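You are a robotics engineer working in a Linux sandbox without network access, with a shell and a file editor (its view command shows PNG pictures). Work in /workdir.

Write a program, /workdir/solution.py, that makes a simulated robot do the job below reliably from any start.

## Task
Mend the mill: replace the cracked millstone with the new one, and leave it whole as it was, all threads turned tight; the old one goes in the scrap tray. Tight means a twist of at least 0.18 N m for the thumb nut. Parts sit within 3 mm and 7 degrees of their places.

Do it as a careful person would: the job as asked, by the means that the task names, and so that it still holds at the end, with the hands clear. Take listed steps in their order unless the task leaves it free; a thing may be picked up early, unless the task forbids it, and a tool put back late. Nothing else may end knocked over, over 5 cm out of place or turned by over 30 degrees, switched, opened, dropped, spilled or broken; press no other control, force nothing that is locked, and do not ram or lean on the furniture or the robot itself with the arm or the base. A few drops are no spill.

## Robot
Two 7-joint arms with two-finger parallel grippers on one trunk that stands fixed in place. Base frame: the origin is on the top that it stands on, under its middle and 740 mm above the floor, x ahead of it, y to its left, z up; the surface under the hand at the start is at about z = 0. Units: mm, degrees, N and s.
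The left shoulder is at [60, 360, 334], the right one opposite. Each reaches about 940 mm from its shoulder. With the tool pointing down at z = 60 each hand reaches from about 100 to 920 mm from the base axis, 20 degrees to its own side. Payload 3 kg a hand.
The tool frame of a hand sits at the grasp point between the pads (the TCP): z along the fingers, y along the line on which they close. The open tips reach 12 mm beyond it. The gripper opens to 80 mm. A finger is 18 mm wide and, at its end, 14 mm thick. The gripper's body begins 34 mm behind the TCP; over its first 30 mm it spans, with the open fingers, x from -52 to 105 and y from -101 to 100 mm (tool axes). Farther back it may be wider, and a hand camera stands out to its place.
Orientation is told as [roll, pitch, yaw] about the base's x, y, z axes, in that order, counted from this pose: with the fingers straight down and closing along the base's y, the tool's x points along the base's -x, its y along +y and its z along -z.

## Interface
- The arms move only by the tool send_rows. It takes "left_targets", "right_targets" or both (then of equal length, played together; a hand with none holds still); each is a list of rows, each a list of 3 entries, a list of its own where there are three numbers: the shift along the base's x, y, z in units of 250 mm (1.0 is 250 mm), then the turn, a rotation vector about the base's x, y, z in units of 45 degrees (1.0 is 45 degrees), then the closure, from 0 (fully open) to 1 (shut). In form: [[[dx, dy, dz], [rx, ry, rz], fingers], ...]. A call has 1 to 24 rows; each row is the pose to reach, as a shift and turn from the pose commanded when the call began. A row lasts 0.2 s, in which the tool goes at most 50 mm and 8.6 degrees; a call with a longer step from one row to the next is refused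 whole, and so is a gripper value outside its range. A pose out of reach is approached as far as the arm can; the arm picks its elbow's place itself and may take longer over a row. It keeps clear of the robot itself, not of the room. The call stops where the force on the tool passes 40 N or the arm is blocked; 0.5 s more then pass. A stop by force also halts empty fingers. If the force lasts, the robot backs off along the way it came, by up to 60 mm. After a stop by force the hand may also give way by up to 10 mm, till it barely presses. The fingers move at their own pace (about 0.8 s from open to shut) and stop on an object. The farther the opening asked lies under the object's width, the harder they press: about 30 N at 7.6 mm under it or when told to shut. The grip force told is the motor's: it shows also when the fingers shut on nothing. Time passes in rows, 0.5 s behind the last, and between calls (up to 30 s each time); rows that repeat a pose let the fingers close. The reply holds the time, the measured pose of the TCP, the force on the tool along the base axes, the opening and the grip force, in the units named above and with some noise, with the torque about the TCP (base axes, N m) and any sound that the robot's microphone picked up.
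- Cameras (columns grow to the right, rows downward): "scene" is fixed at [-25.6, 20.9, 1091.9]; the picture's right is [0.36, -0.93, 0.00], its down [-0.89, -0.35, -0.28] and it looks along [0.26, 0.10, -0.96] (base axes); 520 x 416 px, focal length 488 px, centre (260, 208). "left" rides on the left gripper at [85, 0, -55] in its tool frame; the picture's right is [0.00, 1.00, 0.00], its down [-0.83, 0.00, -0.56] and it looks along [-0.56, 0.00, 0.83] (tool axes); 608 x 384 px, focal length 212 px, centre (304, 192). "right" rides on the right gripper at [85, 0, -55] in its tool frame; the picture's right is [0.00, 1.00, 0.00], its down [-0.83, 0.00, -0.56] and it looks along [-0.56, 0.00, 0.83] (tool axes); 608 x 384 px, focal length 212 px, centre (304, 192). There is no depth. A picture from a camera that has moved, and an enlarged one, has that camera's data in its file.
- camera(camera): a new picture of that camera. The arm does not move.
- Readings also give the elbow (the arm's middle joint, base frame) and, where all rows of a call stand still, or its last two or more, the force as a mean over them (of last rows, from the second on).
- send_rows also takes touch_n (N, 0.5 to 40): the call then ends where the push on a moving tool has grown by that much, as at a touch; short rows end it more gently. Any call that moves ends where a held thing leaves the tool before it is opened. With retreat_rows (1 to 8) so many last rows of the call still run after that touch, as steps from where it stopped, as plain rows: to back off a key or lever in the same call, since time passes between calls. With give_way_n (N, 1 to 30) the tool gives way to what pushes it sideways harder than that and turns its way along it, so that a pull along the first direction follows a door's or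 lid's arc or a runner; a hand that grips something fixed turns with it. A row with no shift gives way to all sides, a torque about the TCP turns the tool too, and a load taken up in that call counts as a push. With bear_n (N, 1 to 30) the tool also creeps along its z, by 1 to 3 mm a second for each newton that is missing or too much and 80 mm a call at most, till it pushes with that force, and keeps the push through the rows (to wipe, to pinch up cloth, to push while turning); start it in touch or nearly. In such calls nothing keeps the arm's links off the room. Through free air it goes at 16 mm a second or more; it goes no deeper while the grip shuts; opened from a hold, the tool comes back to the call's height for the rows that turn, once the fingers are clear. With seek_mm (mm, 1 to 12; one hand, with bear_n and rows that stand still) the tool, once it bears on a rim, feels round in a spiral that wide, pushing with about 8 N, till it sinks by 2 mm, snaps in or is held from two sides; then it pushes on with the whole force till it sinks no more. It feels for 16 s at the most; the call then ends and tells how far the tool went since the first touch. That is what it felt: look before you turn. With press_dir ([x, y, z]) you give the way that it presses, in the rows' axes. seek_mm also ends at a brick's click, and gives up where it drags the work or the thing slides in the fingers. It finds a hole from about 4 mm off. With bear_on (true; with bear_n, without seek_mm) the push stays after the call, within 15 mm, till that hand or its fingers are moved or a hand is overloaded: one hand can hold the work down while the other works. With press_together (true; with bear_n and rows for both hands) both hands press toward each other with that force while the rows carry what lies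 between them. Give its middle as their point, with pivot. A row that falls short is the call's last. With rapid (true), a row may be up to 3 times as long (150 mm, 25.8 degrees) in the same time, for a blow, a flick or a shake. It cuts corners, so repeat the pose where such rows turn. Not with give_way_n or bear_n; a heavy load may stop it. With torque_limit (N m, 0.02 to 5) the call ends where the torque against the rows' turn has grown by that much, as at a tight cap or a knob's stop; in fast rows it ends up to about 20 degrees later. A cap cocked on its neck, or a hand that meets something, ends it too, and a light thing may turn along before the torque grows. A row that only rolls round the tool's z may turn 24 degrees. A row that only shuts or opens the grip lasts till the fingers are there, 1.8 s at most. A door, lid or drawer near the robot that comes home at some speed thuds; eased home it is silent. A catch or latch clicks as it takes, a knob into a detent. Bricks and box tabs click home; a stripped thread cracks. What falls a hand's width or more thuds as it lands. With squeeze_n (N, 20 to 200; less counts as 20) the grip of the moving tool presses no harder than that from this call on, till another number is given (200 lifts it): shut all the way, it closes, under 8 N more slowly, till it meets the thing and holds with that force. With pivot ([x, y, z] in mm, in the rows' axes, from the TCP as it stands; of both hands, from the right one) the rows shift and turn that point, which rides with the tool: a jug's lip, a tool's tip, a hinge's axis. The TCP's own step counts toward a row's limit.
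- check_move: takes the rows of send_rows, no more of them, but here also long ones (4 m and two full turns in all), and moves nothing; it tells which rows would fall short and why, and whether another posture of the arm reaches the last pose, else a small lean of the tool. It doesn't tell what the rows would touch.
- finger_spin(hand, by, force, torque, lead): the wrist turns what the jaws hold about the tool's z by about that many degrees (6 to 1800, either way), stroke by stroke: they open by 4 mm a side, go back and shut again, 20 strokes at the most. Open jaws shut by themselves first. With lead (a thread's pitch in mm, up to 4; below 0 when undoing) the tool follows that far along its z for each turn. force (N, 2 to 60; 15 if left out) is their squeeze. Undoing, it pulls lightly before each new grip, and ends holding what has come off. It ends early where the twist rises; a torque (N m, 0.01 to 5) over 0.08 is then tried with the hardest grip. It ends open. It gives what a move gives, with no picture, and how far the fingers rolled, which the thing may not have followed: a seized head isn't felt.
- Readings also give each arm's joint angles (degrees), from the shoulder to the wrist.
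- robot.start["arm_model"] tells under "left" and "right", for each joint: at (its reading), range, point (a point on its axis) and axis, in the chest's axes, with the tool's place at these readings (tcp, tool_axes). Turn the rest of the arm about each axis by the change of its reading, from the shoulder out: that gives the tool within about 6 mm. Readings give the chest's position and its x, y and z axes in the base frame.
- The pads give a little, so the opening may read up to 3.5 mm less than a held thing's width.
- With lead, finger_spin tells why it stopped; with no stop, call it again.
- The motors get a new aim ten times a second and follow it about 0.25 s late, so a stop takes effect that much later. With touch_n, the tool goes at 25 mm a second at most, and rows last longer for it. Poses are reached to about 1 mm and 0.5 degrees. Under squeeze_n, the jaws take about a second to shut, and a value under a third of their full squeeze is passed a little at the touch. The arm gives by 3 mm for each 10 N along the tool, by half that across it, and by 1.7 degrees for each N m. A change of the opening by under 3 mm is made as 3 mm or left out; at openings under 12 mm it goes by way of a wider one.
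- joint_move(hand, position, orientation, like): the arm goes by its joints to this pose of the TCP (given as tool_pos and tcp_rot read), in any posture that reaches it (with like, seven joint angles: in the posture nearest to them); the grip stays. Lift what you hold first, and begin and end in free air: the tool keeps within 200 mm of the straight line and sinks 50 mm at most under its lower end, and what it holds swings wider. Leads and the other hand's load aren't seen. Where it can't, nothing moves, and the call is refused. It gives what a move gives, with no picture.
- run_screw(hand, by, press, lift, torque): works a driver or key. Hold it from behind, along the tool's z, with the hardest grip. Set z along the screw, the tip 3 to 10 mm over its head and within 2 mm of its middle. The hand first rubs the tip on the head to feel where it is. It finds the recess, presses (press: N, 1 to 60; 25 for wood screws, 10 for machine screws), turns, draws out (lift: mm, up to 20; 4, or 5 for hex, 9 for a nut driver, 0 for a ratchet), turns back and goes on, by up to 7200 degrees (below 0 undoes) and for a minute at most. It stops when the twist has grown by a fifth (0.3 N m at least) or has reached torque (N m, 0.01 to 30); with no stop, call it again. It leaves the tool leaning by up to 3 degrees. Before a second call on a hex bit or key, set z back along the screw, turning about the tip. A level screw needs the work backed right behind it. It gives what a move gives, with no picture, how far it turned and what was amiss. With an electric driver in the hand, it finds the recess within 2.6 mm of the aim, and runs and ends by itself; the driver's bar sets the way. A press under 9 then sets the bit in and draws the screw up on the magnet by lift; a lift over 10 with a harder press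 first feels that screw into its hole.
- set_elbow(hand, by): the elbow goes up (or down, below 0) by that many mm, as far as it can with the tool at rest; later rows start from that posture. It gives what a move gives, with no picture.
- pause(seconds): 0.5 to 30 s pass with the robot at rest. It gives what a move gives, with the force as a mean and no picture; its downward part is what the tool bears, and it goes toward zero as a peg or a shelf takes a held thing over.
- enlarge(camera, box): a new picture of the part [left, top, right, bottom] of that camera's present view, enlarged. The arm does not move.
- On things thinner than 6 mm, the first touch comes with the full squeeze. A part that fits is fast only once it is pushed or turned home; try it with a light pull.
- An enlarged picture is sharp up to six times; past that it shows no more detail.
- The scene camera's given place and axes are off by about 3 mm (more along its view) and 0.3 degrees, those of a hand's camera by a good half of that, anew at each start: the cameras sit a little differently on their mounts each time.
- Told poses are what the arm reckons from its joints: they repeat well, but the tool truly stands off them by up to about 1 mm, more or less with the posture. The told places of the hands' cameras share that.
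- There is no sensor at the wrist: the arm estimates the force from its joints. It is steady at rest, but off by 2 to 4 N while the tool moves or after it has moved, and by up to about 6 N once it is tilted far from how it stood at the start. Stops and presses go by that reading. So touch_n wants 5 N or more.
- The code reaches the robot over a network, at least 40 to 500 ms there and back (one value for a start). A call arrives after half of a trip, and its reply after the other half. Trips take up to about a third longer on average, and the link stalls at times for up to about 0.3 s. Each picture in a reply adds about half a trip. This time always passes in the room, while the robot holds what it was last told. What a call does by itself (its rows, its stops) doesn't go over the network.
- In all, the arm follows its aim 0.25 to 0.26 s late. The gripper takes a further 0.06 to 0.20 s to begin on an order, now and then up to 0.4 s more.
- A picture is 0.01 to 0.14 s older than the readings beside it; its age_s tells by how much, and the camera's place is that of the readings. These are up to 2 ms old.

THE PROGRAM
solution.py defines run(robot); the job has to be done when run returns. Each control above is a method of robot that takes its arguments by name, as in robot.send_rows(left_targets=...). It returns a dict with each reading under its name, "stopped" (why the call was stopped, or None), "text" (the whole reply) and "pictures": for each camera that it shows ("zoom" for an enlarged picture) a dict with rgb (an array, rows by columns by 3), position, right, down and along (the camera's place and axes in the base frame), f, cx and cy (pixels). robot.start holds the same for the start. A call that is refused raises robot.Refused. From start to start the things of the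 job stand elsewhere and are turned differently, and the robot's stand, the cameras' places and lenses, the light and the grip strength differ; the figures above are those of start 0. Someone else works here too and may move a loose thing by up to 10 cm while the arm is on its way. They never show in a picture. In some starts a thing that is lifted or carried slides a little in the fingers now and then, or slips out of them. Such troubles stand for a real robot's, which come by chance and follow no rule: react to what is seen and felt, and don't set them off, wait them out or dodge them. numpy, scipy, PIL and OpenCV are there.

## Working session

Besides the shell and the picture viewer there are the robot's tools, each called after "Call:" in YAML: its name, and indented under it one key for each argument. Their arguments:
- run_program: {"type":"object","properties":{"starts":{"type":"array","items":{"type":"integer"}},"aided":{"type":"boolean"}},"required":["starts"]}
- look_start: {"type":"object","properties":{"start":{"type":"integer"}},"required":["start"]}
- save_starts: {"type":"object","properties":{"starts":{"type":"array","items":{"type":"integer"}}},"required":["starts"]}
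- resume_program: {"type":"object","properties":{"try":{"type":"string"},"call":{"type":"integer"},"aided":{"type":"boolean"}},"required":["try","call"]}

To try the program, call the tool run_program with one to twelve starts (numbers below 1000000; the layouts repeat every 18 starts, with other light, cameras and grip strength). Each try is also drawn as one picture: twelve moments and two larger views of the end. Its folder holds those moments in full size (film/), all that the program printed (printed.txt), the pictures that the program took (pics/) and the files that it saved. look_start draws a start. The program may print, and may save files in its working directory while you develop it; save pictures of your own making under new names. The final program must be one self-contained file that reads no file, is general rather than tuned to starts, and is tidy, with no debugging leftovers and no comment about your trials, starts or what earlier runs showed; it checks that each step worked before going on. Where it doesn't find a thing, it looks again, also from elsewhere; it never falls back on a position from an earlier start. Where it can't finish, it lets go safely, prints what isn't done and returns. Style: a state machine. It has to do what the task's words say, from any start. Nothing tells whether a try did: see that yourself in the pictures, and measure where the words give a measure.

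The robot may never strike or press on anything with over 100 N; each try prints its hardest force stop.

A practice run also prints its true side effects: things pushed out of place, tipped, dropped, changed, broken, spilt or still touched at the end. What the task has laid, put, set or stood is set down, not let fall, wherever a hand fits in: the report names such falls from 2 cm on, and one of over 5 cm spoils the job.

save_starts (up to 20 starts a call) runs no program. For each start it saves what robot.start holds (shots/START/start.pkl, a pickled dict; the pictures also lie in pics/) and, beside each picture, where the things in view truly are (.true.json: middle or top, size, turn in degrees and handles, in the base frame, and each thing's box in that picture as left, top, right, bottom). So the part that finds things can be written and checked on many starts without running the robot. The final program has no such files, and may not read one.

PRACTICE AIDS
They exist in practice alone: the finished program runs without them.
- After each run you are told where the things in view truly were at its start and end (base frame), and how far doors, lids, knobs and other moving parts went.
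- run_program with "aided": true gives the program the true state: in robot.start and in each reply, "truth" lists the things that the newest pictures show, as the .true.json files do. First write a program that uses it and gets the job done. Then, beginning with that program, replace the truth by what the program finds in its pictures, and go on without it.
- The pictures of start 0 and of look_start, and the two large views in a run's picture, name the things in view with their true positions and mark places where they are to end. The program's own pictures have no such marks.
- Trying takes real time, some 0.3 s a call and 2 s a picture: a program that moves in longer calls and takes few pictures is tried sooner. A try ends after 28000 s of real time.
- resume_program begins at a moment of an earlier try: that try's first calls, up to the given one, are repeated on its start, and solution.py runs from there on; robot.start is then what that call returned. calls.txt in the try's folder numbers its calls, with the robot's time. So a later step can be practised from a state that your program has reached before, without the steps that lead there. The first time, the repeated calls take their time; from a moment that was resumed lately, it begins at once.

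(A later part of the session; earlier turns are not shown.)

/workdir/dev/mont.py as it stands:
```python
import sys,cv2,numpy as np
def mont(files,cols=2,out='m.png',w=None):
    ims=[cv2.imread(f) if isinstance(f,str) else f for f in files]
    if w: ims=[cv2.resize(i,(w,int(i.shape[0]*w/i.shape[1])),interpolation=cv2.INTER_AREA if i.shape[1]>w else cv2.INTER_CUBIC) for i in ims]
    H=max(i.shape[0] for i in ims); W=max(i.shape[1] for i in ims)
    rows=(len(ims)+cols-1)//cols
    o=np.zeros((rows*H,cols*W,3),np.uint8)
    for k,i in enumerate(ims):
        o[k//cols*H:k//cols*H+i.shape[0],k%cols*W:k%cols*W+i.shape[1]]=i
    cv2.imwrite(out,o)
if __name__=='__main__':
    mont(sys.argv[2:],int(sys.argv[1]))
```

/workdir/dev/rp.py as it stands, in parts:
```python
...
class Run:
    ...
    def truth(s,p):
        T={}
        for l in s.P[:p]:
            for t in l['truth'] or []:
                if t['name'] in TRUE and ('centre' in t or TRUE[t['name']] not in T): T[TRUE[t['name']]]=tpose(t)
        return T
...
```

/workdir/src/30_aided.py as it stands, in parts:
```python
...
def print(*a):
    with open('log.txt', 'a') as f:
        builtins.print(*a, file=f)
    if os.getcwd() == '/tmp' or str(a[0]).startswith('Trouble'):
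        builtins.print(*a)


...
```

```bash
cd /workdir && cat src/40_job.py
```

```text
# ---------------------------------------------------------------- The job

class Job:
    """The state machine: each state does one step, checks it and returns the next state."""

    LOOKOUTS = [(340, 60, 430, 0, -5), (370, 60, 430, 0, 34), (330, -200, 430, -20, 15), (330, 220, 430, 30, 15)]
    MOST_STEPS, MOST_TROUBLES = 250, 15

    def __init__(self, robot):
        self.robot = robot
        self.arm, self.idle_arm = Arm(robot, 'right'), Arm(robot, 'left')
        self.room = Room([self.arm, self.idle_arm])
        self.matcher = Matcher(self.room)
        self.eye = Eye(robot, self.arm, self.matcher)
        self.views = []
        self.part = self.grip = None    # the part at hand, and the grip that is planned on it
        self.fitting = False            # whether that grip serves on the spindle
        self.way_out = []               # poses that lead from the work back into free air
        self.spins = {}                 # the grips that the parts came off with
        self.lost = {}                  # things to search for, with their last known poses
        self.planned = []               # the pose of the hand for the step under way
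        self.failed = []                # such poses, where the step went wrong
        self.trouble = None             # what went wrong last
        self.studied = self.jammed = self.tight = self.done = False

    def run(self):
        state, troubles = self.clear_left_arm, 0
        for _ in range(self.MOST_STEPS):
            try:
                state = state()
            except (Trouble, self.robot.Refused) as trouble:
                self.failed += self.planned
                self.trouble, self.planned, state, troubles = trouble, [], self.recover, troubles + 1
            if state is None or troubles > self.MOST_TROUBLES:
                break
        self.finish()

    # Moving about

    def travel(self, options, skip=()):
        """Go to the first pose of the best option that the arm can follow to its end."""
        arm, room = self.arm, self.room
        options = [option._replace(cost=option.cost + 50 * self.failures_at(option.poses[-1])) for option in options]
        for option in room.rank(arm, options, skip)[:20]:
            for way in room.routes(arm, option.poses[0]):
                if arm.can_follow(way + list(option.poses[1:])):
                    self.planned, self.way_out = [option.poses[-1]], []
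                    arm.go(*way, step=30 if arm.held else 45)
                    return option
        raise Trouble('there is no clear way to the next step')

    def failures_at(self, pose):
        return sum(length((pose - failed)[:3]) < 20 and abs(wrap(pose[3] - failed[3])) < 25 for failed in self.failed)

    def look_from(self, poses, costs):
        self.arm.opening = 80
        self.travel([Option(cost, [pose], hand_spheres(80), None) for pose, cost in zip(poses, costs)])

    def back_out(self, **options):
        self.arm.go(*self.way_out, **options)
        self.way_out = []

    def over_spindle(self, pose, grip):
        return at(pose, max(200, SPINDLE_TOP + 18 + grip.up), *pose[3:])

    # Finding things

    def clear_left_arm(self):
        """Look from the left, then swing that arm round its base, where it leaves the table to the right one."""
        arm = self.idle_arm
        arm.go(at((330, 520), 520))
        self.views = [Eye(self.robot, arm, self.matcher).picture()]
        for azimuth, radius, height, like in ((75, 340, 540, [-30, 0, 125, 0, 95, 0]), (135, 340, 540, [-30, 0, 125, 0, 95, 0]),
                                              (135, 480, 370, [5, 0, 120, 0, 62, 0])):
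            position = shifted(at(arm.shoulder, height, azimuth), radius)[:3].tolist()
            arm.read(self.robot.joint_move(hand=arm.hand, position=position, orientation=[0, 0, azimuth], like=[-azimuth, *like]))
        return self.survey

    def survey(self):
        """Find the mill, the table and what stands on it, from as many lookouts as that takes."""
        room, matcher, views = self.room, self.matcher, self.views
        for count, lookout in enumerate(self.LOOKOUTS):
            self.arm.go(np.append(lookout, 0.))
            views.append(self.eye.picture())
            for name in (MILL, LEAFLET) if count else ():
                if name not in room.poses:
                    found = matcher.sweep(name, views, matcher.lying(name, matcher.spots(name, views), [(0, 0)]))
                    if not found or found[0].score < Eye.SURE:
                        break
                    room.poses[name] = found[0].pose
                    if name == MILL:
                        room.poses[MILL][3] += matcher.spin(MILL, views, found[0].pose, 2)
                        room.poses.update({part: room.seat(part) for part in (OLD, RUNNER, NUT)})
                        room.table = matcher.table(views).pose
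            if LEAFLET in room.poses:
                break
        if MILL not in room.poses:
            return None
        for name in (TRAY, NEW):
            self.note(name, self.eye.hunt(name, views), room.poses[MILL])
        return self.study_mill

    def note(self, name, found, otherwise):
        if found.score < Eye.SURE:
            self.lost[name] = otherwise
        else:
            self.room.poses[name] = found.pose

    def study_mill(self):
        """Measure the mill closely from three sides."""
        room, views, turns = self.room, [], np.arange(-60, 61, 15)
        mill = room.poses[MILL]
        for turn, tilt in ((-80, 0), (30, 35), (100, 0)):
            self.look_from(at(mill, 215, self.arm.azimuth(mill) + turn + turns, tilt), np.abs(turns))
            views.append(self.eye.zoom(MILL, mill))
        if self.part is None:
            room.poses[CRANK] = self.matcher.sweep(CRANK, views, [room.seat(CRANK, np.arange(0, 360, 3))], 3)[0].pose
        pose, self.eye.mount = self.matcher.calibrate(views)
        room.move_mill(pose)
        if self.part is None:
            crank = self.matcher.settle(CRANK, views, room.poses.pop(CRANK))
            if crank.score < Eye.SURE:
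                raise Trouble('the crank is not seen on the mill')
            room.crank_turn = heading(crank.pose) - heading(pose)
            room.poses.update({part: room.seat(part) for part in (RUNNER, CRANK)})
        elif room.stack():
            self.look_at(room.stack()[-1])
        self.studied = True
        return self.decide

    def look_at(self, name):
        """Bring a thing's pose up to date from where the hand is; False where it has gone from there."""
        room = self.room
        before = room.poses.pop(name)
        pose = self.eye.find(name, before)
        if pose is None:
            self.lost[name] = before
            return False
        if name == RUNNER and upright(pose) and upright(before):
            pose = at(pose, pose[2], heading(before) + wrap(heading(pose) - heading(before), 90))
        room.poses[name] = pose
        if name in room.stack() and room.seated(name):
            seat, risen = room.seat(name), pose[2] - PARTS[name].seat
            room.poses[name] = shifted(seat, up=min(risen + 1, THREAD) * (name == NUT and risen > 2.5))
        return True

    def search(self):
        """Look for a lost thing from above its last place, then all over the table."""
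        room, arm = self.room, self.arm
        name, last = self.lost.popitem()
        mill = room.poses[MILL]
        places = place(grid((0, -380, 380), (-230, 230), [0]), room.table)
        for target in [last, mill] + sorted(places, key=lambda point: apart(point, last)):
            choices = grid((0, 120, 240), (250, 330, 400), range(-120, 181, 30), (34, 15))
            nearer, height, turn, tilt = choices.T
            spots = shifted(at(target, yaw=arm.azimuth(target)), -nearer)
            poses = shifted(at(spots, height, spots[:, 3] + turn, tilt), 40 - height * np.tan(np.radians(34 - tilt)))
            try:
                self.look_from(poses, nearer / 4 + height / 8 - tilt)
            except Trouble:
                if arm.stopped:
                    self.lost[name] = last
                    raise
                continue
            found = self.eye.hunt(name, [self.eye.picture()])
            if found.score > Eye.SURE:
                room.poses[name] = found.pose
                return self.decide
        self.trouble = f'the {name} is nowhere to be seen'
        return None

    # Choosing the next step

    def decide(self):
        room = self.room
        stack, built = room.stack(), room.built()
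        if not self.studied:
            return self.study_mill
        if self.lost:
            return self.search
        if room.strays():
            self.part = room.strays()[0]
        elif len(stack) > built:
            self.part = stack[-1]
        elif not room.scrapped():
            self.part = OLD
        elif built < len(ORDER) or not self.tight:
            self.part = ORDER[min(built, len(ORDER) - 1)]
        else:
            return self.inspect
        return self.approach

    def is_next(self, name):
        """Whether the mill is ready for this part."""
        room = self.room
        below = [other for other in room.stack() if other != name]
        return name in ORDER and below == ORDER[:ORDER.index(name)] and room.built() >= len(below)

    def after_taking(self):
        if self.part == OLD and TRAY in self.room.poses:
            return self.scrap
        return self.fit if self.fitting and self.is_next(self.part) else self.set_aside

    # Taking hold

    def grips(self, name, fitting):
        """The ways to hold a part as it lies: (cost, grip, pose of the hand)."""
        pose, holds = self.room.poses[name], PARTS[name].holds
        if upright(pose) or self.room.threaded(pose):
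            spins = {CRANK: np.add.outer([180] if fitting else [0, 180], [0, -15, 15, -30, 30]).ravel(), RUNNER: range(0, 360, 90)}
            yaws = heading(pose) - spins[name] if name in spins else range(0, 360, 10)
            holds, tilts = holds[:1], [STONE_TILT * (name in (OLD, NEW))] if fitting else [0, 15, 30, 45]
        elif fitting:
            return
        else:
            yaws, holds, tilts = pose[3] + np.array([0, 180]), holds[name == RUNNER:], range(-25, 51, 15)
        for yaw, hold, tilt in itertools.product(yaws, holds, tilts):
            point = place([(hold.x, 0, hold.z)], pose)[0]
            point = place([(0, 0, 4)], at(point, point[2], yaw, tilt))[0]
            work = at(point, max(point[2], LOWEST - (tilt == 0)), yaw, tilt)
            grip = Grip.of(work, pose, hold.width)
            spheres = hand_spheres(grip.opening)
            if np.all(SHAPES[name].distance(local(place(spheres[:, :3], work), pose)) > spheres[:, 3]):
                cost = abs(tilt) / 5 + 2 * abs(grip.least_lean)
                if name == CRANK and upright(pose):
                    cost += abs(wrap(grip.spin, 180))
                yield cost + 40 * (abs(wrap(grip.spin - self.spins.get(name, grip.spin))) > 5), grip, work

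    def ways_to_take(self, name, fitting):
        room, options = self.room, []
        for cost, grip, work in self.grips(name, fitting):
            hand = hand_spheres(grip.opening)
            if name in room.stack():
                options.append(Option(cost, [self.over_spindle(work, grip), work], hand, grip))
                continue
            for out in (0, 60):
                poses = [shifted(work, out, up=65), shifted(work, out, up=6), work]
                free = room.clearance(between(work, poses[::-1], 8, 8), load_spheres(name, grip), [name])
                if free.min() >= min(6, free[0] - 0.5 - 2 * (work[2] > 60)) and free[-3:].min() >= 6:
                    options.append(Option(cost + out / 6, poses, hand, grip))
        return options

    def approach(self):
        """Bring the open jaws round the part, looking at it on the way."""
        arm, room, name = self.arm, self.room, self.part
        threaded = name in room.stack()
        skip = room.stack() + [SPINDLE] if threaded else [name]
        for self.fitting in (True,) if threaded else (False,) if name == OLD else (True, False):
            options = self.ways_to_take(name, self.fitting)
            if threaded or room.rank(arm, options, skip, least=7):
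                break
        else:
            if name in (OLD, NEW) and upright(room.poses[name]) and room.poses[name][2] < 2:
                return self.slide
        arm.opening = min((option.grip.opening for option in options), default=80)
        option = self.travel(options, skip)
        was_seated = threaded and room.seated(name)
        if not self.look_at(name) or threaded != (name in room.stack()) or threaded and was_seated < room.seated(name):
            return self.decide
        changes = [(wrap(work - option.poses[-1]), grip) for _, grip, work in self.grips(name, self.fitting)]
        change, self.grip = min(changes, key=lambda pair: length(pair[0]), default=(np.full(6, 99), None))
        if length(change) > 7:
            return self.decide
        *way_in, work = option.poses + change
        self.way_out = [shifted(work, up=6)] + way_in[::-1]
        arm.opening = self.grip.opening
        arm.go(shifted(way_in[-1], up=20) if len(way_in) > 1 else shifted(work, up=25))
        if arm.feel(*way_in[1:], work, force=10):
            raise Trouble(f'the fingers met something on the way to the {name}')
        if not threaded:
            found = self.eye.check(name, room.poses[name])
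            if found.score < Eye.PLAUSIBLE or found.score > Eye.SURE and not agree(name, found.pose, room.poses[name]):
                self.back_out()
                return self.decide
        if name == NUT and threaded:
            return self.screw_on if self.is_next(NUT) and not self.jammed else self.unscrew
        return self.lift

    def lift(self):
        arm, room, name = self.arm, self.room, self.part
        arm.jaws(0)
        if not -3.5 < arm.width - self.grip.width < 2.5:
            raise Trouble(f'the jaws did not shut on the {name}')
        if name in (CRANK, RUNNER) and name in room.stack() and room.seated(name):
            self.spins[name] = self.grip.spin
        arm.held, arm.grip = name, self.grip
        del room.poses[name]
        self.tight = self.jammed = False
        self.back_out(step=12)
        self.check_grip()
        self.fitting &= abs(arm.grip.tilt - STONE_TILT * (name in (OLD, NEW))) < 9
        return self.after_taking

    def check_grip(self):
        grip = self.eye.check_grip()
        if grip is None:
            self.fitting = False
        else:
            self.arm.grip = grip

    def slide(self):
        """Draw a stone that no grip can reach into the open, with the shut fingertips on its top."""
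        arm, room, name = self.arm, self.room, self.part
        pose = room.poses[name]
        ends = pose + at(shifted(at((0, 0), yaw=np.arange(0, 360, 10)[:, None]), np.array([50, 90, 130])).reshape(-1, 6))
        rim = np.pad(SHAPES[name].hull, ((0, 0), (0, 1)))
        least, costs = min(5, room.clearance(pose, rim, [name]) - 0.5), self.spot_costs(name, ends)
        ends = [(costs[k], ends[k]) for k in np.argsort(costs)
                if room.clearance(between(pose, [ends[k]], 10, 1), rim, [name]).min() >= least][:8]
        options = []
        for (cost, end), off, yaw, tilt in itertools.product(ends, (0, 16), range(0, 360, 20), (0, 25)):
            press = shifted(at(pose, 29 + tilt / 12, bearing(pose - room.poses[MILL]), tilt), off, turn=yaw)
            options.append(Option(cost + off + tilt, [shifted(press, up=65), press, press + end - pose], hand_spheres(0), None))
        arm.opening = 80
        hover, press, end = self.travel(options, [name]).poses
        if self.look_at(name) and apart(room.poses[name], pose) < 5:
            arm.jaws(0)
            self.way_out = [hover]
            arm.go(shifted(press, up=14))
            if not arm.feel(shifted(press, up=-6)) or arm.pose[2] > press[2] + 4:
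                raise Trouble(f'the fingertips did not come to rest on the {name}')
            self.way_out = []
            arm.move(arm.aim + end - press, step=10, bear_n=10, press_dir=[0, 0, -1])
            room.poses[name] = room.poses[name] + at(arm.pose - press)
            arm.go(shifted(arm.aim, up=65))
            arm.jaws(80)
            self.look_at(name)
        return self.decide

    # Setting down

    def spot_costs(self, name, spots):
        """How ill each pose on the table suits the part."""
        room, arm = self.room, self.arm
        hull = place(SHAPES[name].hull[::3], spots)
        free = np.minimum(room.distance(hull, [name]), room.inside(hull) - 60).min(1)
        costs = 0.2 * apart(spots, room.poses[MILL]) + 1.2 * np.maximum(0, 70 - free) + 1e3 * (free < 20)
        costs += (0.4 if name in (OLD, NEW) else 0.15) * np.abs(apart(spots, arm.shoulder) - 480)
        if name == NEW:
            places, index = np.unique(spots[:, :2], axis=0, return_inverse=True)
            hands = at(places[:, None], LOWEST + 1, arm.azimuth(places)[:, None] + np.arange(-100, 171, 30), STONE_TILT).reshape(-1, 6)
            ease = np.minimum(room.clearance(hands, hand_spheres(80), [name]), room.ease(arm, hands, [name]))
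            costs += 10 * np.maximum(0, 25 - ease.reshape(len(places), -1).max(1))[index]
        elif NEW in room.poses and NEW not in room.stack():
            costs += np.maximum(0, 220 - apart(spots, room.poses[NEW]))
        return costs + 1e3 * (apart(spots, room.poses.get(TRAY, room.poses[MILL])) < 90)

    def standing(self, spot, yaw, lean, floor=0):
        """The pose of the hand in which its load, leaning so, touches a floor at a spot."""
        grip = self.arm.grip
        work = grip.hand_pose(SHAPES[self.part].resting(at(spot, 0, yaw, lean, grip.spin), floor))
        return shifted(work, up=max(0, floor + LOWEST - 1 - work[2]))

    def set_down(self, work, floor):
        """Lower the load until it stands or the hand may go no lower, let go, draw back and see where it lies."""
        arm, name = self.arm, self.part
        short = place(SHAPES[name].hull, arm.grip.part_pose(work))[:, 2].min() - floor
        arm.go(shifted(work, up=18), step=25)
        if arm.feel(shifted(work, up=-3 if short > 5 else -10)) and arm.pose[2] > work[2] + 12:
            raise Trouble(f'the {name} met something on its way down')
        pose = arm.grip.part_pose(arm.pose)
        self.room.poses[name] = at(pose, floor, heading(pose)) if abs(pose[4]) < 40 else pose
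        arm.release()
        self.back_out()
        self.look_at(name)
        return self.decide

    def set_aside(self):
        arm, room, name = self.arm, self.room, self.part
        mill, grip = room.poses[MILL], arm.grip
        radius, angle, turn = grid(range(140, 330, 30), range(0, 360, 12), range(-60, 151, 30)).T
        spots = at(shifted(at(mill, yaw=angle), radius), 0, arm.azimuth(mill) + turn, 0, grip.spin)
        spheres = np.vstack([hand_spheres(grip.opening), load_spheres(name, grip)])
        costs, options = self.spot_costs(name, spots), []
        for k in np.argsort(costs)[:600]:
            work = self.standing(spots[k], spots[k, 3], grip.least_lean)
            options.append(Option(costs[k], [shifted(work, up=65), work], spheres, grip))
        hover, work = self.travel(options).poses
        self.way_out = [hover]
        return self.set_down(work, 0)

    def scrap(self):
        """Lay the old stone in the tray.  Held aslant, it may be leant to clear the rim; its low edge then touches first."""
        arm, room = self.arm, self.room
        tray, grip, options = room.poses[TRAY], arm.grip, []
        spheres = hand_spheres(72)
        for yaw, lean, off, short in itertools.product(range(0, 360, 15), (-15, -25, -7, 0) if grip.tilt > 35 else (0, 15),
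                                                       ((0, 0), (22, 0), (-22, 0), (0, 12), (0, -12)), (0, 10)):
            work = shifted(self.standing(shifted(tray, *off), tray[3] + yaw, lean + grip.least_lean, TRAY_FLOOR), up=short)
            cost = abs(grip.tilt + lean - 30) * (grip.tilt > 35) + abs(lean) * (grip.tilt <= 35) + 0.5 * np.hypot(*off) + 10 * short
            options.append(Option(cost, [shifted(work, 70, up=110), shifted(work, up=60), work], spheres, grip))
        option = self.travel(options)
        if not self.look_at(TRAY) or apart(*(place(SHAPES[TRAY].hull, pose) for pose in (tray, room.poses[TRAY]))).max() > 9:
            return self.after_taking
        _, hover, work = option.poses + at(room.poses[TRAY] - tray)
        arm.go(hover, step=30)
        self.way_out = [shifted(work, up=80)]
        return self.set_down(work, TRAY_FLOOR)

    def fit(self):
        """Thread the part on the spindle and lower it to its seat, feeling for the way in where it catches."""
        arm, room, name = self.arm, self.room, self.part
        options = []
        for turn in range(0, 360, PARTS[name].period):
            work = arm.grip.hand_pose(room.seat(name, turn))
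            options.append(Option(60 * (name == RUNNER and turn > 0), [self.over_spindle(work, arm.grip), work],
                                  hand_spheres(arm.width + 14), arm.grip))
        hover, work = self.travel(options, room.stack() + [SPINDLE]).poses
        seat = at(room.seat(name), PARTS[name].seat + THREAD * (name == NUT), work[3] + arm.grip.spin)
        self.check_grip()
        if not self.fitting:
            return self.set_aside
        self.way_out = [hover]
        work = arm.grip.hand_pose(seat)
        arm.go(shifted(work, up=SPINDLE_TOP - seat[2] + 12), step=20)
        for _ in range(4):
            touched = arm.feel(shifted(work, up=-8))
            if arm.pose[2] > work[2] + 2:
                self.check_grip()
                work = arm.grip.hand_pose(seat)
            if touched and arm.pose[2] < work[2] + 3.5:
                break
            arm.send([arm.aim] * 2, bear_n=8, seek_mm=4, press_dir=[0, 0, -1])
        else:
            self.studied = False
            raise Trouble(f'the {name} does not go home')
        room.poses[name] = seat
        if name == NUT:
            arm.held = arm.grip = None
            return self.screw_on
        arm.release()
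        self.back_out(step=20)
        self.look_at(name)
        return self.decide

    # The thread

    def on_nut(self, yaw, risen=None):
        """The pose of the hand on the nut, when that has risen so far from its seat."""
        room = self.room
        height = room.poses[NUT][2] if risen is None else PARTS[NUT].seat + np.clip(risen, 0, THREAD)
        return at(room.poses[MILL], height + PARTS[NUT].holds[0].z + 4, yaw)

    def stroke_range(self):
        """The widest range of yaws that the hand can sweep on the nut."""
        arm, room = self.arm, self.room
        yaws = arm.azimuth(room.poses[MILL]) + 45 + np.arange(-140, 141, 10.)
        clear = room.clearance(self.on_nut(yaws), hand_spheres(44), room.stack() + [SPINDLE]) > 6
        spans = [(a, b) for a in range(0, len(yaws), 2) for b in range(a + 6, len(yaws), 2) if clear[a:b + 1].all()]
        reaches = functools.cache(lambda end: arm.can_follow([self.on_nut(yaws[end])]))
        for a, b in sorted(spans, key=lambda span: span[0] - span[1]):
            if reaches(a) and reaches(b):
                return yaws[a], yaws[b]
        raise Trouble('the hand has no room to turn the nut')

    def stroke(self, start, end, **options):
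        """Go back to one yaw with the jaws open, shut them, and turn the nut to the other."""
        arm, room, back = self.arm, self.room, self.on_nut(start)
        self.way_out = [shifted(self.on_nut(end), up=50)]
        if not arm.near(back):
            arm.jaws(41)
            arm.go(self.on_nut(arm.aim[3]), back, turn=23)
        if arm.opening:
            arm.jaws(0)
        if abs(arm.width - PARTS[NUT].holds[0].width) > 3.5:
            raise Trouble('the jaws did not shut on the nut')
        arm.move(shifted(back, up=PITCH * (end - start) / 360 - 0.8 * (end < start), turn=end - start), turn=23, **options)
        room.poses[NUT][2] = PARTS[NUT].seat + np.clip(self.risen() + PITCH * (arm.pose[3] - start) / 360, 0, THREAD)

    def risen(self):
        return self.room.poses[NUT][2] - PARTS[NUT].seat

    def unscrew(self):
        low, high = self.stroke_range()
        for _ in range(int(360 * (THREAD / PITCH + 4) / (high - low))):
            self.stroke(low, high)
            if self.risen() > THREAD - 0.3 and self.comes_off():
                return self.lift
        raise Trouble('the nut does not come off')

    def comes_off(self):
        """Pull lightly on the nut: on its thread it holds the hand back."""
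        arm = self.arm
        aim, before = arm.aim, arm.pose[2]
        arm.move(shifted(aim, up=3), step=1)
        if arm.pose[2] - before > 2:
            return True
        arm.move(aim)
        return False

    def screw_on(self):
        """Run the nut down by long strokes, and let the wrist's own strokes tighten it."""
        arm = self.arm
        low, high = self.stroke_range()
        start, stops = np.clip(arm.aim[3], low + 20, high), 0
        while self.risen() > PITCH * ((start - low) / 360 + 0.2) and stops < 3:
            self.stroke(start, low, torque_limit=TWIST)
            start, stops = high, stops + bool(arm.stopped)
        arm.jaws(41)
        yaw = np.clip(arm.azimuth(arm.aim) + 100, low, high)
        self.way_out = [shifted(self.on_nut(yaw), up=60)]
        arm.go(self.on_nut(yaw), turn=23)
        felt = 0
        for _ in range(8):
            arm.read(self.robot.finger_spin(hand=arm.hand, by=360, torque=TWIST, lead=PITCH, force=30))
            felt += 'torque' in arm.stopped
            if felt == 2:
                break
        self.tight = felt == 2
        arm.jaws(50)
        arm.go(shifted(arm.aim, up=60))
        self.way_out = []
        if not self.tight:
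            raise Trouble('the nut does not get tight')
        return self.inspect

    # Ending

    def inspect(self):
        """See that the nut is down on the crank, and the old stone in the tray."""
        room, turns = self.room, np.arange(0, 360, 15)
        mill = room.poses[MILL]
        self.look_from(at(mill, 215, self.arm.aim[3] + turns), np.abs(wrap(turns)))
        if not self.look_at(NUT) or room.built() < len(ORDER):
            return self.decide
        if self.risen():
            self.tight, self.jammed = False, True
            raise Trouble('the nut is not down on the crank')
        self.look_from(at(room.poses[TRAY], *grid((260, 330, 400), turns, (34, 15)).T), np.zeros(6 * len(turns)))
        self.done = self.look_at(TRAY) and self.look_at(OLD) and room.scrapped()
        return None if self.done else self.decide

    def recover(self):
        """Get the hand out into free air; a part that is still held is set aside, one that has slipped is sought."""
        arm = self.arm
        if arm.held and not arm.holds():
            self.lost[arm.held] = arm.grip.part_pose(arm.pose)
        if not arm.holds():
            arm.release()
        way, self.way_out = [pose for pose in self.way_out if pose[2] > arm.aim[2] - 3], []
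        arm.go(*way or [shifted(arm.aim, up=50 * (arm.aim[2] < 380))], step=20)
        if MILL not in self.room.poses:
            return self.survey if self.views else self.clear_left_arm
        self.fitting = False
        return self.after_taking if arm.held else self.decide

    def finish(self):
        """Put down what is held, lift the hand clear, and tell what is not done."""
        arm, room = self.arm, self.room
        for step in (self.recover, self.set_aside, self.recover):
            try:
                if not self.done and (arm.held or step == self.recover):
                    step()
            except (Trouble, self.robot.Refused):
                pass
        if not self.done:
            built = room.built() if MILL in room.poses else 0
            left = [f'the {name} is not on the mill' for name in ORDER[built:]]
            left += ['the nut is not tight'] * (not self.tight) + ['the cracked millstone is not in the tray'] * (not room.scrapped())
            print(f"Not done: {'; '.join(left) or 'the last check'}.  Last trouble: {self.trouble}.")


def run(robot):
    Job(robot).run()
```

```bash
cd /workdir && cat src/90_dev.py src/resume.py dev/rp.py dev/lg.sh; ls; ls runs; ls dev; nproc
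```

```text
# ================= development wrapper (not part of the final program)
import pickle, time, traceback, sys
np.set_printoptions(precision=1, suppress=True, linewidth=200)
TRUE = {'thumb nut': NUT, 'mill crank': CRANK, 'runner stone': RUNNER, 'cracked millstone': OLD, 'new millstone': NEW,
        'poppy seed mill': MILL, 'scrap tray': TRAY, 'leaflet': LEAFLET}
DEV = dict(t=0., calls=0, truth={}, pics=[], job=None, states=[], short=[])
LOG = open('log.txt', 'w')


def log(*a):
    print(f"[{DEV['t']:6.1f} c{DEV['calls']:3d} p{len(DEV['pics']):3d}]", *a, file=LOG, flush=True)


def tpose(t):
    c = t.get('centre', t.get('top'))
    p = np.array([c[0], c[1], t.get('foot_top_z', [0])[0], t['yaw'], t.get('tilt', 0), 0.])
    a, n = np.radians(p[3]), t['name']
    if n == 'mill crank': p[:2] -= 39 * np.array([np.cos(a), np.sin(a)])
    if n == 'poppy seed mill': p[:2] += 12 * np.array([-np.sin(a), np.cos(a)])
    if 'size' in t and len(t['size']) == 3 and n != 'scrap tray': p[2] = c[2] - t['size'][2] / 2
    if n in ('scrap tray', 'leaflet', 'poppy seed mill'): p[2] = 0
    return p


def miss(name, pose):
    if name not in DEV['truth'] or pose is None:
        return ''
    t = DEV['truth'][name]
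    period = {TRAY: 180, NUT: 1, CRANK: 360, MILL: 360, LEAFLET: 360}.get(name, 90)
    return f"ERR {(pose - t)[:3]} yaw {wrap(heading(pose) - t[3], period):.1f} truetilt {t[4]:.0f}"


class Proxy:
    def __init__(self, robot):
        self.r, self.start, self.Refused = robot, robot.start, robot.Refused
        self.take(robot.start)

    def take(self, reply):
        DEV['t'] = reply.get('time', DEV['t'])
        for t in reply.get('truth') or []:
            if t['name'] in TRUE and ('centre' in t or TRUE[t['name']] not in DEV['truth']):
                DEV['truth'][TRUE[t['name']]] = tpose(t)

    def __getattr__(self, name):
        def call(**k):
            DEV['calls'] += 1
            try:
                reply = getattr(self.r, name)(**k)
            except self.Refused as e:
                log('   REFUSED', name, str(e)[:200])
                raise
            self.take(reply)
            if reply.get('stopped'):
                log('   stop', name, reply['stopped'][:110], np.array(reply.get('right_tool_pos', [])), reply.get('right_width'))
            if 'seek_mm' in k or name == 'finger_spin':
                log('   text', [l for l in reply['text'].split('\n') if not l.startswith(('left_', 'right_', 'chest', 'truth', 'time'))][:4])
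            if name in ('camera', 'enlarge'):
                job = DEV['job']
                DEV['pics'].append(dict(truth=reply.get('truth'), pose=job.arm.pose, turned=job.arm.turned, width=job.arm.width, held=job.arm.held,
                                        grip=job.arm.grip and tuple(job.arm.grip), room=dict(job.room.poses), table=job.room.table, mount=job.eye.mount, call=DEV['calls'], kind=name))
            return reply
        return call


def spy(cls, name, after):
    plain = getattr(cls, name)

    @functools.wraps(plain)
    def wrapped(self, *a, **k):
        t = time.process_time()
        out = plain(self, *a, **k)
        after(self, a, out, time.process_time() - t)
        return out
    setattr(cls, name, wrapped)


spy(Eye, 'check', lambda s, a, o, t: log(f'   check {a[0]} {o.score:.2f}', o.pose, miss(a[0], o.pose), f'{t:.1f}s'))
spy(Eye, 'hunt', lambda s, a, o, t: log(f'   hunt {a[0]} {o.score:.2f}', o.pose, miss(a[0], o.pose), f'{t:.1f}s'))
spy(Matcher, 'sweep', lambda s, a, o, t: log(f'   sweep {a[0]}', [round(float(f.score), 2) for f in o], o and o[0].pose, o and miss(a[0], o[0].pose), f'{t:.1f}s'))
spy(Matcher, 'in_fingers', lambda s, a, o, t: log(f'   in_fingers {a[0]} {o.score:.2f}', np.array(a[2]), '->', np.array(Grip.of(a[3], o.pose, a[2].width)), miss(a[0], o.pose), f'{t:.1f}s'))
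spy(Matcher, 'calibrate', lambda s, a, o, t: log('   calibrate', o[0], np.round(o[1] * 10) / 10, miss(MILL, o[0]), f'{t:.1f}s'))
spy(Matcher, 'table', lambda s, a, o, t: log(f'   table {o.score:.2f}', o.pose, f'{t:.1f}s'))
spy(Job, 'travel', lambda s, a, o, t: log(f'   travel of {len(a[0])} cost {o.cost:.0f}', o.poses[-1], f'{t:.1f}s'))
spy(Job, 'stroke_range', lambda s, a, o, t: log('   strokes', np.array(o), f'{t:.1f}s'))
spy(Job, 'comes_off', lambda s, a, o, t: log('   comes off', o, s.risen()))


def trace(name):
    plain = getattr(Job, name)

    @functools.wraps(plain)
    def wrapped(self):
        if name != 'decide':
            log(name.upper(), self.part, 'fitting' * bool(self.fitting))
        DEV['states'].append(dict(state=name, call=DEV['calls'], room=dict(self.room.poses), table=self.room.table, crank_turn=self.room.crank_turn, mount=self.eye.mount,
                                  held=self.arm.held, grip=self.arm.grip and tuple(self.arm.grip), aim=self.arm.aim, opening=self.arm.opening,
                                  job={k: getattr(self, k) for k in ('part', 'fitting', 'studied', 'tight')}, plan=self.grip and tuple(self.grip),
                                  way_out=list(self.way_out), spins=dict(self.spins), lost=dict(self.lost)))
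        try:
            return plain(self)
        except Trouble as e:
            log('TROUBLE', e)
            DEV['short'].append(f"{DEV['t']:.0f}:{name}:{e}")
            raise
    setattr(Job, name, wrapped)


for _n in STATES if 'STATES' in globals() else 'clear_left_arm survey study_mill search decide approach lift slide set_aside scrap fit unscrew screw_on inspect recover finish'.split():
    trace(_n)


def run(robot):
    job = DEV['job'] = Job(Proxy(robot))
    if 'hook' in globals():
        hook(job)
    try:
        job.run()
    except Exception:
        log(traceback.format_exc())
        print(traceback.format_exc()[-700:])
    finally:
        pickle.dump({k: DEV[k] for k in ('pics', 'states')}, open('dev.pkl', 'wb'))
        log('END done', job.done)
        print('done', job.done, f"t={DEV['t']:.0f}", 'pics', len(DEV['pics']), DEV['short'][:6])
ARM_MODEL = {'left': {'at': [15.76, 14.46, 3.24, 92.77, -0.85, 72.76, 19.23], 'range': [[-164.0, 164.0], [-99.0, 99.0], [-164.0, 164.0], [6.0, 174.0], [-164.0, 164.0], [-33.0, 179.0], [-209.0, 119.0]], 'point': [[60.0, 360.0, 0.0], [60.0, 360.0, 0.0], [136.0, 338.6, 306.0], [211.5, 312.4, 285.4], [581.4, 185.2, 250.7], [581.4, 185.2, 250.7], [664.6, 156.3, 143.7]], 'axis': [[0.0, 0.0, -1.0], [0.2716, 0.9624, 0.0], [-0.2404, 0.0678, -0.9683], [0.3239, 0.946, -0.0141], [-0.9024, 0.3134, 0.2958], [0.3281, 0.9446, 0.0001], [-0.0006, 0.0001, 1.0]], 'slides': [False, False, False, False, False, False, False], 'tcp': [664.7, 156.3, 43.7], 'tool_axes': [[-1.0, -0.0013, -0.0006], [-0.0013, 1.0, -0.0001], [0.0006, -0.0001, -1.0]]}, 'right': {'at': [3.83, -52.63, -2.92, 155.76, -2.47, 76.94, 2.46], 'range': [[-164.0, 164.0], [-99.0, 99.0], [-164.0, 164.0], [6.0, 174.0], [-164.0, 164.0], [-33.0, 179.0], [-209.0, 119.0]],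 'point': [[60.0, -360.0, 0.0], [60.0, -360.0, 0.0], [-190.6, -376.8, 191.8], [-140.4, -377.6, 257.3], [252.0, -363.2, 250.2], [252.0, -363.2, 250.2], [339.8, -359.4, 143.0]], 'axis': [[0.0, 0.0, 1.0], [-0.0668, 0.9978, 0.0], [-0.793, -0.0531, 0.607], [-0.0359, 0.9985, 0.0404], [0.9727, 0.0441, -0.2276], [-0.0457, 0.999, -0.0015], [-0.0016, -0.0016, -1.0]], 'slides': [False, False, False, False, False, False, False], 'tcp': [339.6, -359.5, 43.0], 'tool_axes': [[-1.0, -0.0028, 0.0016], [-0.0028, 1.0, -0.0016], [-0.0016, -0.0016, -1.0]]}}
CHEST = [0.0, 0.0, 334.1]


def patch(robot):
    robot.start.setdefault('arm_model', ARM_MODEL)
    robot.start.setdefault('chest position', CHEST)


"""replay tools for runs made with 90_dev.py"""
import sys,os,glob,pickle,time,types,numpy as np,cv2
sys.path.insert(0,'/workdir/dev')
from util import load
from mont import mont
np.set_printoptions(precision=1,suppress=True,linewidth=200)
def loadsrc(*files):
    m=types.ModuleType('S'); sys.modules['S']=m
    exec(compile(''.join(open('/workdir/src/'+f).read() for f in files),'S','exec'),m.__dict__); return m
S=loadsrc('00_head.py','10_arm.py','20_room.py','25_sight.py')
TRUE = {'thumb nut': S.NUT, 'mill crank': S.CRANK, 'runner stone': S.RUNNER, 'cracked millstone': S.OLD, 'new millstone': S.NEW,'poppy seed mill': S.MILL, 'scrap tray': S.TRAY, 'leaflet': S.LEAFLET}
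def tpose(t):
    c = t.get('centre', t.get('top'))
    p = np.array([c[0], c[1], t.get('foot_top_z', [0])[0], t['yaw'], t.get('tilt', 0), 0.])
    a, n = np.radians(p[3]), t['name']
    if n == 'mill crank': p[:2] -= 39 * np.array([np.cos(a), np.sin(a)])
    if n == 'poppy seed mill': p[:2] += 12 * np.array([-np.sin(a), np.cos(a)])
    if 'size' in t and len(t['size']) == 3 and n != 'scrap tray': p[2] = c[2] - t['size'][2] / 2
    if n in ('scrap tray', 'leaflet', 'poppy seed mill'): p[2] = 0
    return p
class B:
    def __init__(s,y): s.shoulder=np.array([60,y,334.])
class Run:
    def __init__(s,d):
        s.d=d if '/' in d else '/workdir/runs/'+d
        D=pickle.load(open(s.d+'/dev.pkl','rb')); s.P,s.states=D['pics'],D['states']
        s.files=sorted(f for f in glob.glob(s.d+'/pics/*.png') if not os.path.basename(f).startswith('000_'))
        assert len(s.files)==len(s.P),(len(s.files),len(s.P))
    def arm(s,p):
        l=s.P[p-1]; return types.SimpleNamespace(pose=l['pose'],turned=l['turned'],width=l['width'],held=l['held'],grip=l['grip'] and S.Grip(*l['grip']),hand='right')
    def view(s,p,mount=None):
        pic=load(s.files[p-1]); v=S.View(pic,s.arm(p),s.P[p-1]['mount'] if mount is None else mount); v.rgb=pic['rgb']; return v
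    def truth(s,p):
        T={}
        for l in s.P[:p]:
            for t in l['truth'] or []:
                if t['name'] in TRUE and ('centre' in t or TRUE[t['name']] not in T): T[TRUE[t['name']]]=tpose(t)
        return T
    def matcher(s,p):
        room=S.Room([B(-360),B(360)]); room.poses=dict(s.P[p-1]['room']); room.table=s.P[p-1]['table']; return S.Matcher(room)
def draw(v,m,name,pose,col=(255,0,255),im=None,k=1):
    if im is None: im=cv2.resize(np.ascontiguousarray(v.rgb[...,::-1]),None,fx=k,fy=k)
    for _,marks in m.sightings(name,[v],pose):
        for q in (v.project(S.place(marks.points,pose))+.5)*k-.5: cv2.circle(im,tuple(int(round(x)) for x in q),1,col,-1)
    return im
def crop(v,P,size=400,m=12,gamma=.75):
    q=v.project(P); lo=q.min(0)-m; hi=q.max(0)+m; c=(lo+hi)/2; r=(hi-lo).max()/2; s=size/2/r
    M=np.array([[s,0,size/2-s*c[0]],[0,s,size/2-s*c[1]]]); im=cv2.warpAffine(np.ascontiguousarray(v.rgb[:,:,::-1]),M,(size,size),flags=cv2.INTER_CUBIC)
    return (255*(im/255.)**gamma).astype(np.uint8),(lambda P:(v.project(P)-c)*s+size/2)
def dots(im,q,col=(255,255,0),r=1):
    for x,y in q:
        if abs(x)<1e4 and abs(y)<1e4: cv2.circle(im,(int(x*16),int(y*16)),int(16*r),col,-1,cv2.LINE_AA,4)
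def over(v,m,name,pose,size=400,text='',margin=25):
    im,pr=crop(v,S.place(S.SHAPES[name].hull,pose),size,margin)
    for _,marks in m.sightings(name,[v],pose): dots(im,pr(S.place(marks.points,pose)))
    cv2.putText(im,text,(4,14),0,.5,(255,255,255),1); return im
class Refused(Exception): pass
def job_at(d,k,SS=None):
    """a Job without a robot, in the state k of a run"""
    SS=SS or loadsrc('00_head.py','10_arm.py','20_room.py','25_sight.py','40_job.py')
    st=Run(d).states[k]; start=pickle.load(open('/workdir/shots/0/start.pkl','rb'))
    robot=types.SimpleNamespace(start=start,Refused=Refused,check_move=lambda **k:{})
    job=SS.Job(robot); r=job.room; r.poses=dict(st['room']); r.table=st['table']; r.crank_turn=st['crank_turn']
    a=job.arm; a.aim=a.pose=st['aim']; a.aim_turned=a.turned=SS.rotation(a.aim); a.held=st['held']; a.grip=st['grip'] and SS.Grip(*st['grip']); a.opening=st['opening']; a.width=a.grip.width if a.grip else a.opening
    for n,v in st['job'].items(): setattr(job,n,v)
    job.spins=st['spins']; return SS,job
#!/bin/sh
# usage: lg.sh run t0 t1 [grep -v pattern]
awk -v a=$2 -v b=$3 '{t=substr($0,2,6)+0; if (t>=a && t<=b) print}' /workdir/runs/$1/log.txt | grep -v -E "${4:-^$}" | sed -e 's/  */ /g' -e 's/truetilt/tt/' -e 's/stop send_rows stopped in//' -e 's/(right hand): //' -e 's/the force on the tool changed by as much as was asked; the commanded pose now l\?/touch/' -e 's/; the commanded pose is now t[a-z ]*//' -e 's/ [0-9.]*s$//' -e 's/\. / /g' -e 's/-0 /0 /g' -e 's/ 0 0 \]/]/g' -e 's/ millstone//' -e 's/runner stone/runner/' -e 's/thumb nut/nut/' | cut -c1-170
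__pycache__
build.sh
dev
m.png
m0.png
m1.png
old
pics
runs
shots
solution.py
src
start0
tab.py
002_start0
003_start0
004_start0
005_start0
006_start0
007_start0
008_start0
009_start0
010_start0
011_start0
012_start1
012_start10
012_start11
012_start13
012_start14
012_start15
012_start16
012_start3
012_start6
012_start8
013_start6
014_start1
014_start11
014_start14
014_start3
014_start6
014_start8
015_start6
016_start11
017_start18
017_start20
017_start22
017_start23
017_start24
017_start25
017_start26
017_start27
017_start29
017_start31
017_start33
017_start35
018_start29
019_start26
020_start0
020_start1
021_start27
021_start31
021_start38
021_start40
021_start41
021_start43
021_start44
021_start47
021_start48
021_start51
021_start52
021_start53
022_start41
023_start41
base.py
cal.pkl
cal0.pkl
cal1.pkl
col.pkl
data.py
dbg1.py
dbg2.py
dbg3.py
fitlib.py
kin.py
layouts.py
lg.sh
mock.py
mont.py
overlay.py
par.sh
rp.py
show.py
t1.py
t2.py
t3.py
t4.py
t5.py
t6.py
t7.py
t7s.py
util.py
2
```

```bash
cd /workdir && sh dev/lg.sh 021_start51 0 140 | head -70; ls runs/021_start51/pics | head -20
```

```text
[ 0.0 c 0 p 0] CLEAR_LEFT_ARM None 
[ 8.7 c 5 p 1] SURVEY None 
[ 13.5 c 10 p 3] sweep mill [0.37, 0.11, 0.06, 0.06, 0.04] [309.4 148.6 0 0] ERR [-0.6 -1.4 0 ] yaw 90.0 tt 0
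[ 13.5 c 10 p 3] table 0.55 [303.7 147.6 0 90.1]
[ 13.5 c 10 p 3] sweep leaflet [0.37, 0.36, 0.25, 0.24, 0.23] [462.9 564.4 0 254.7] ERR [22.9 80.4 0 ] yaw -0.3 tt 0
[ 13.5 c 10 p 3] sweep scrap tray [0.58, 0.32, 0.32, 0.25, 0.19] [193.8 -98.1 0 53.3] ERR [-0.2 -2.1 0 ] yaw 0.3 tt 0
[ 13.5 c 11 p 4] check scrap tray 0.52 [194.4 -98.4 0 53.3] ERR [ 0.4 -2.4 0 ] yaw 0.3 tt 0
[ 13.5 c 11 p 4] hunt scrap tray 0.52 [194.4 -98.4 0 53.3] ERR [ 0.4 -2.4 0 ] yaw 0.3 tt 0
[ 13.5 c 11 p 4] sweep new [0.35, 0.32, 0.32, 0.21, 0.18] [306.4 152.1 101 304 17.4 -21.4] ERR [ 88.4 -35.9 101 ] yaw 12.6 tt 0
[ 13.5 c 12 p 5] check new 0.38 [306.3 151 101.2 303.4 14.8 -31.6] ERR [ 88.3 -37 101.2] yaw 1.8 tt 0
[ 13.5 c 13 p 6] check new 0.38 [308.8 150.4 105.6 268.7 15.4 -24.8] ERR [ 90.8 -37.6 105.6] yaw -26.2 tt 0
[ 13.5 c 14 p 7] check new 0.40 [308.9 151.2 102 260.8 13.8 -8.1] ERR [ 90.9 -36.8 102 ] yaw -17.2 tt 0
[ 13.5 c 14 p 7] sweep new [0.3, 0.0, 0.0, 0.0, 0.0] [ 262.5 -102.8 34.6 145.6 100.4 -4.7] ERR [ 44.5 -290.8 34.6] yaw -39.1 tt 0
[ 13.5 c 15 p 8] check new 0.29 [ 255.8 -104.5 34.6 143.3 94.4 0.8] ERR [ 37.8 -292.5 34.6] yaw -35.9 tt 0
[ 13.5 c 15 p 8] sweep new [0.58, 0.51, 0.33, 0.17, 0.13] [ 174 -145.1 29.9 231.7 62.6 14.9] ERR [ -44 -333.1 29.9] yaw -23.3 tt 0
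[ 13.5 c 16 p 9] check new 0.42 [ 169.8 -137.6 29.7 232.8 62.7 15.4] ERR [ -48.2 -325.6 29.7] yaw -21.8 tt 0
[ 13.5 c 16 p 9] hunt new 0.42 [ 169.8 -137.6 29.7 232.8 62.7 15.4] ERR [ -48.2 -325.6 29.7] yaw -21.8 tt 0
[ 13.5 c 16 p 9] STUDY_MILL None 
[ 47.6 c 19 p 9] travel of 9 cost 1 [309.4 148.6 215 -16.1]
[ 52.5 c 22 p 10] travel of 9 cost 6 [309.4 148.6 215 93.9 35 0 ]
[ 56.4 c 25 p 11] travel of 9 cost 4 [309.4 148.6 215 163.9]
[ 56.4 c 26 p 12] sweep crank [0.48, 0.06, 0.04] [309.9 148.8 116.3 -89.9 0.6 0 ] ERR [-0.1 -1.2 -3.7] yaw 0.1 tt 0
[ 56.4 c 26 p 12] calibrate [309.8 149.8 0 -91.1] [ 2.9 0.9 -0.5 0.1 0 -0.1] ERR [-0.2 -0.2 0 ] yaw -1.1 tt 0
[ 56.4 c 26 p 12] APPROACH nut 
[ 60.5 c 28 p 12] travel of 36 cost 0 [309.8 149.8 155 160]
[ 60.5 c 29 p 13] check nut 0.54 [309.1 149.8 132.7 -90] ERR [-0.9 -0.2 -1.3] yaw 0.0 tt 0
[ 64.1 c 31 p 13] UNSCREW nut fitting
[ 64.1 c 33 p 13] strokes [-31.1 248.9]
000_left.json
000_left.png
000_right.json
000_right.png
000_scene.json
000_scene.png
002_left.json
002_left.png
009_right.json
009_right.png
012_right.json
012_right.png
013_zoom.json
013_zoom.png
015_zoom.json
015_zoom.png
016_zoom.json
016_zoom.png
017_zoom.json
017_zoom.png
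```

```bash
cd /workdir && cat > /tmp/a.py <<'E'
import sys; sys.path.insert(0,'/workdir/dev')
from rp import *
r=Run('021_start51')
ims=[cv2.imread(r.files[i]) for i in range(3)]+[cv2.resize(cv2.imread(r.d+'/pics/000_scene.png'),(608,384))] if os.path.exists(r.d+'/pics/000_scene.png') else [cv2.imread(r.files[i]) for i in range(4)]
cv2.imwrite('/workdir/m.png',np.vstack([np.hstack(ims[:2]),np.hstack(ims[2:4])]))
print(r.truth(3))
E
python /tmp/a.py
```

```text
{'new millstone': array([218., 188.,   0., -90.,   0.,   0.]), 'runner stone': array([310. , 150. ,  80.5, -90. ,   0. ,   0. ]), 'crank': array([310., 150., 120., -90.,   0.,   0.]), 'thumb nut': array([310., 150., 134., -90.,   0.,   0.]), 'cracked millstone': array([310., 150.,  64., -90.,   0.,   0.]), 'scrap tray': array([ 194.,  -96.,    0., -127.,    0.,    0.]), 'mill': array([310., 150.,   0., -90.,   0.,   0.])}
```

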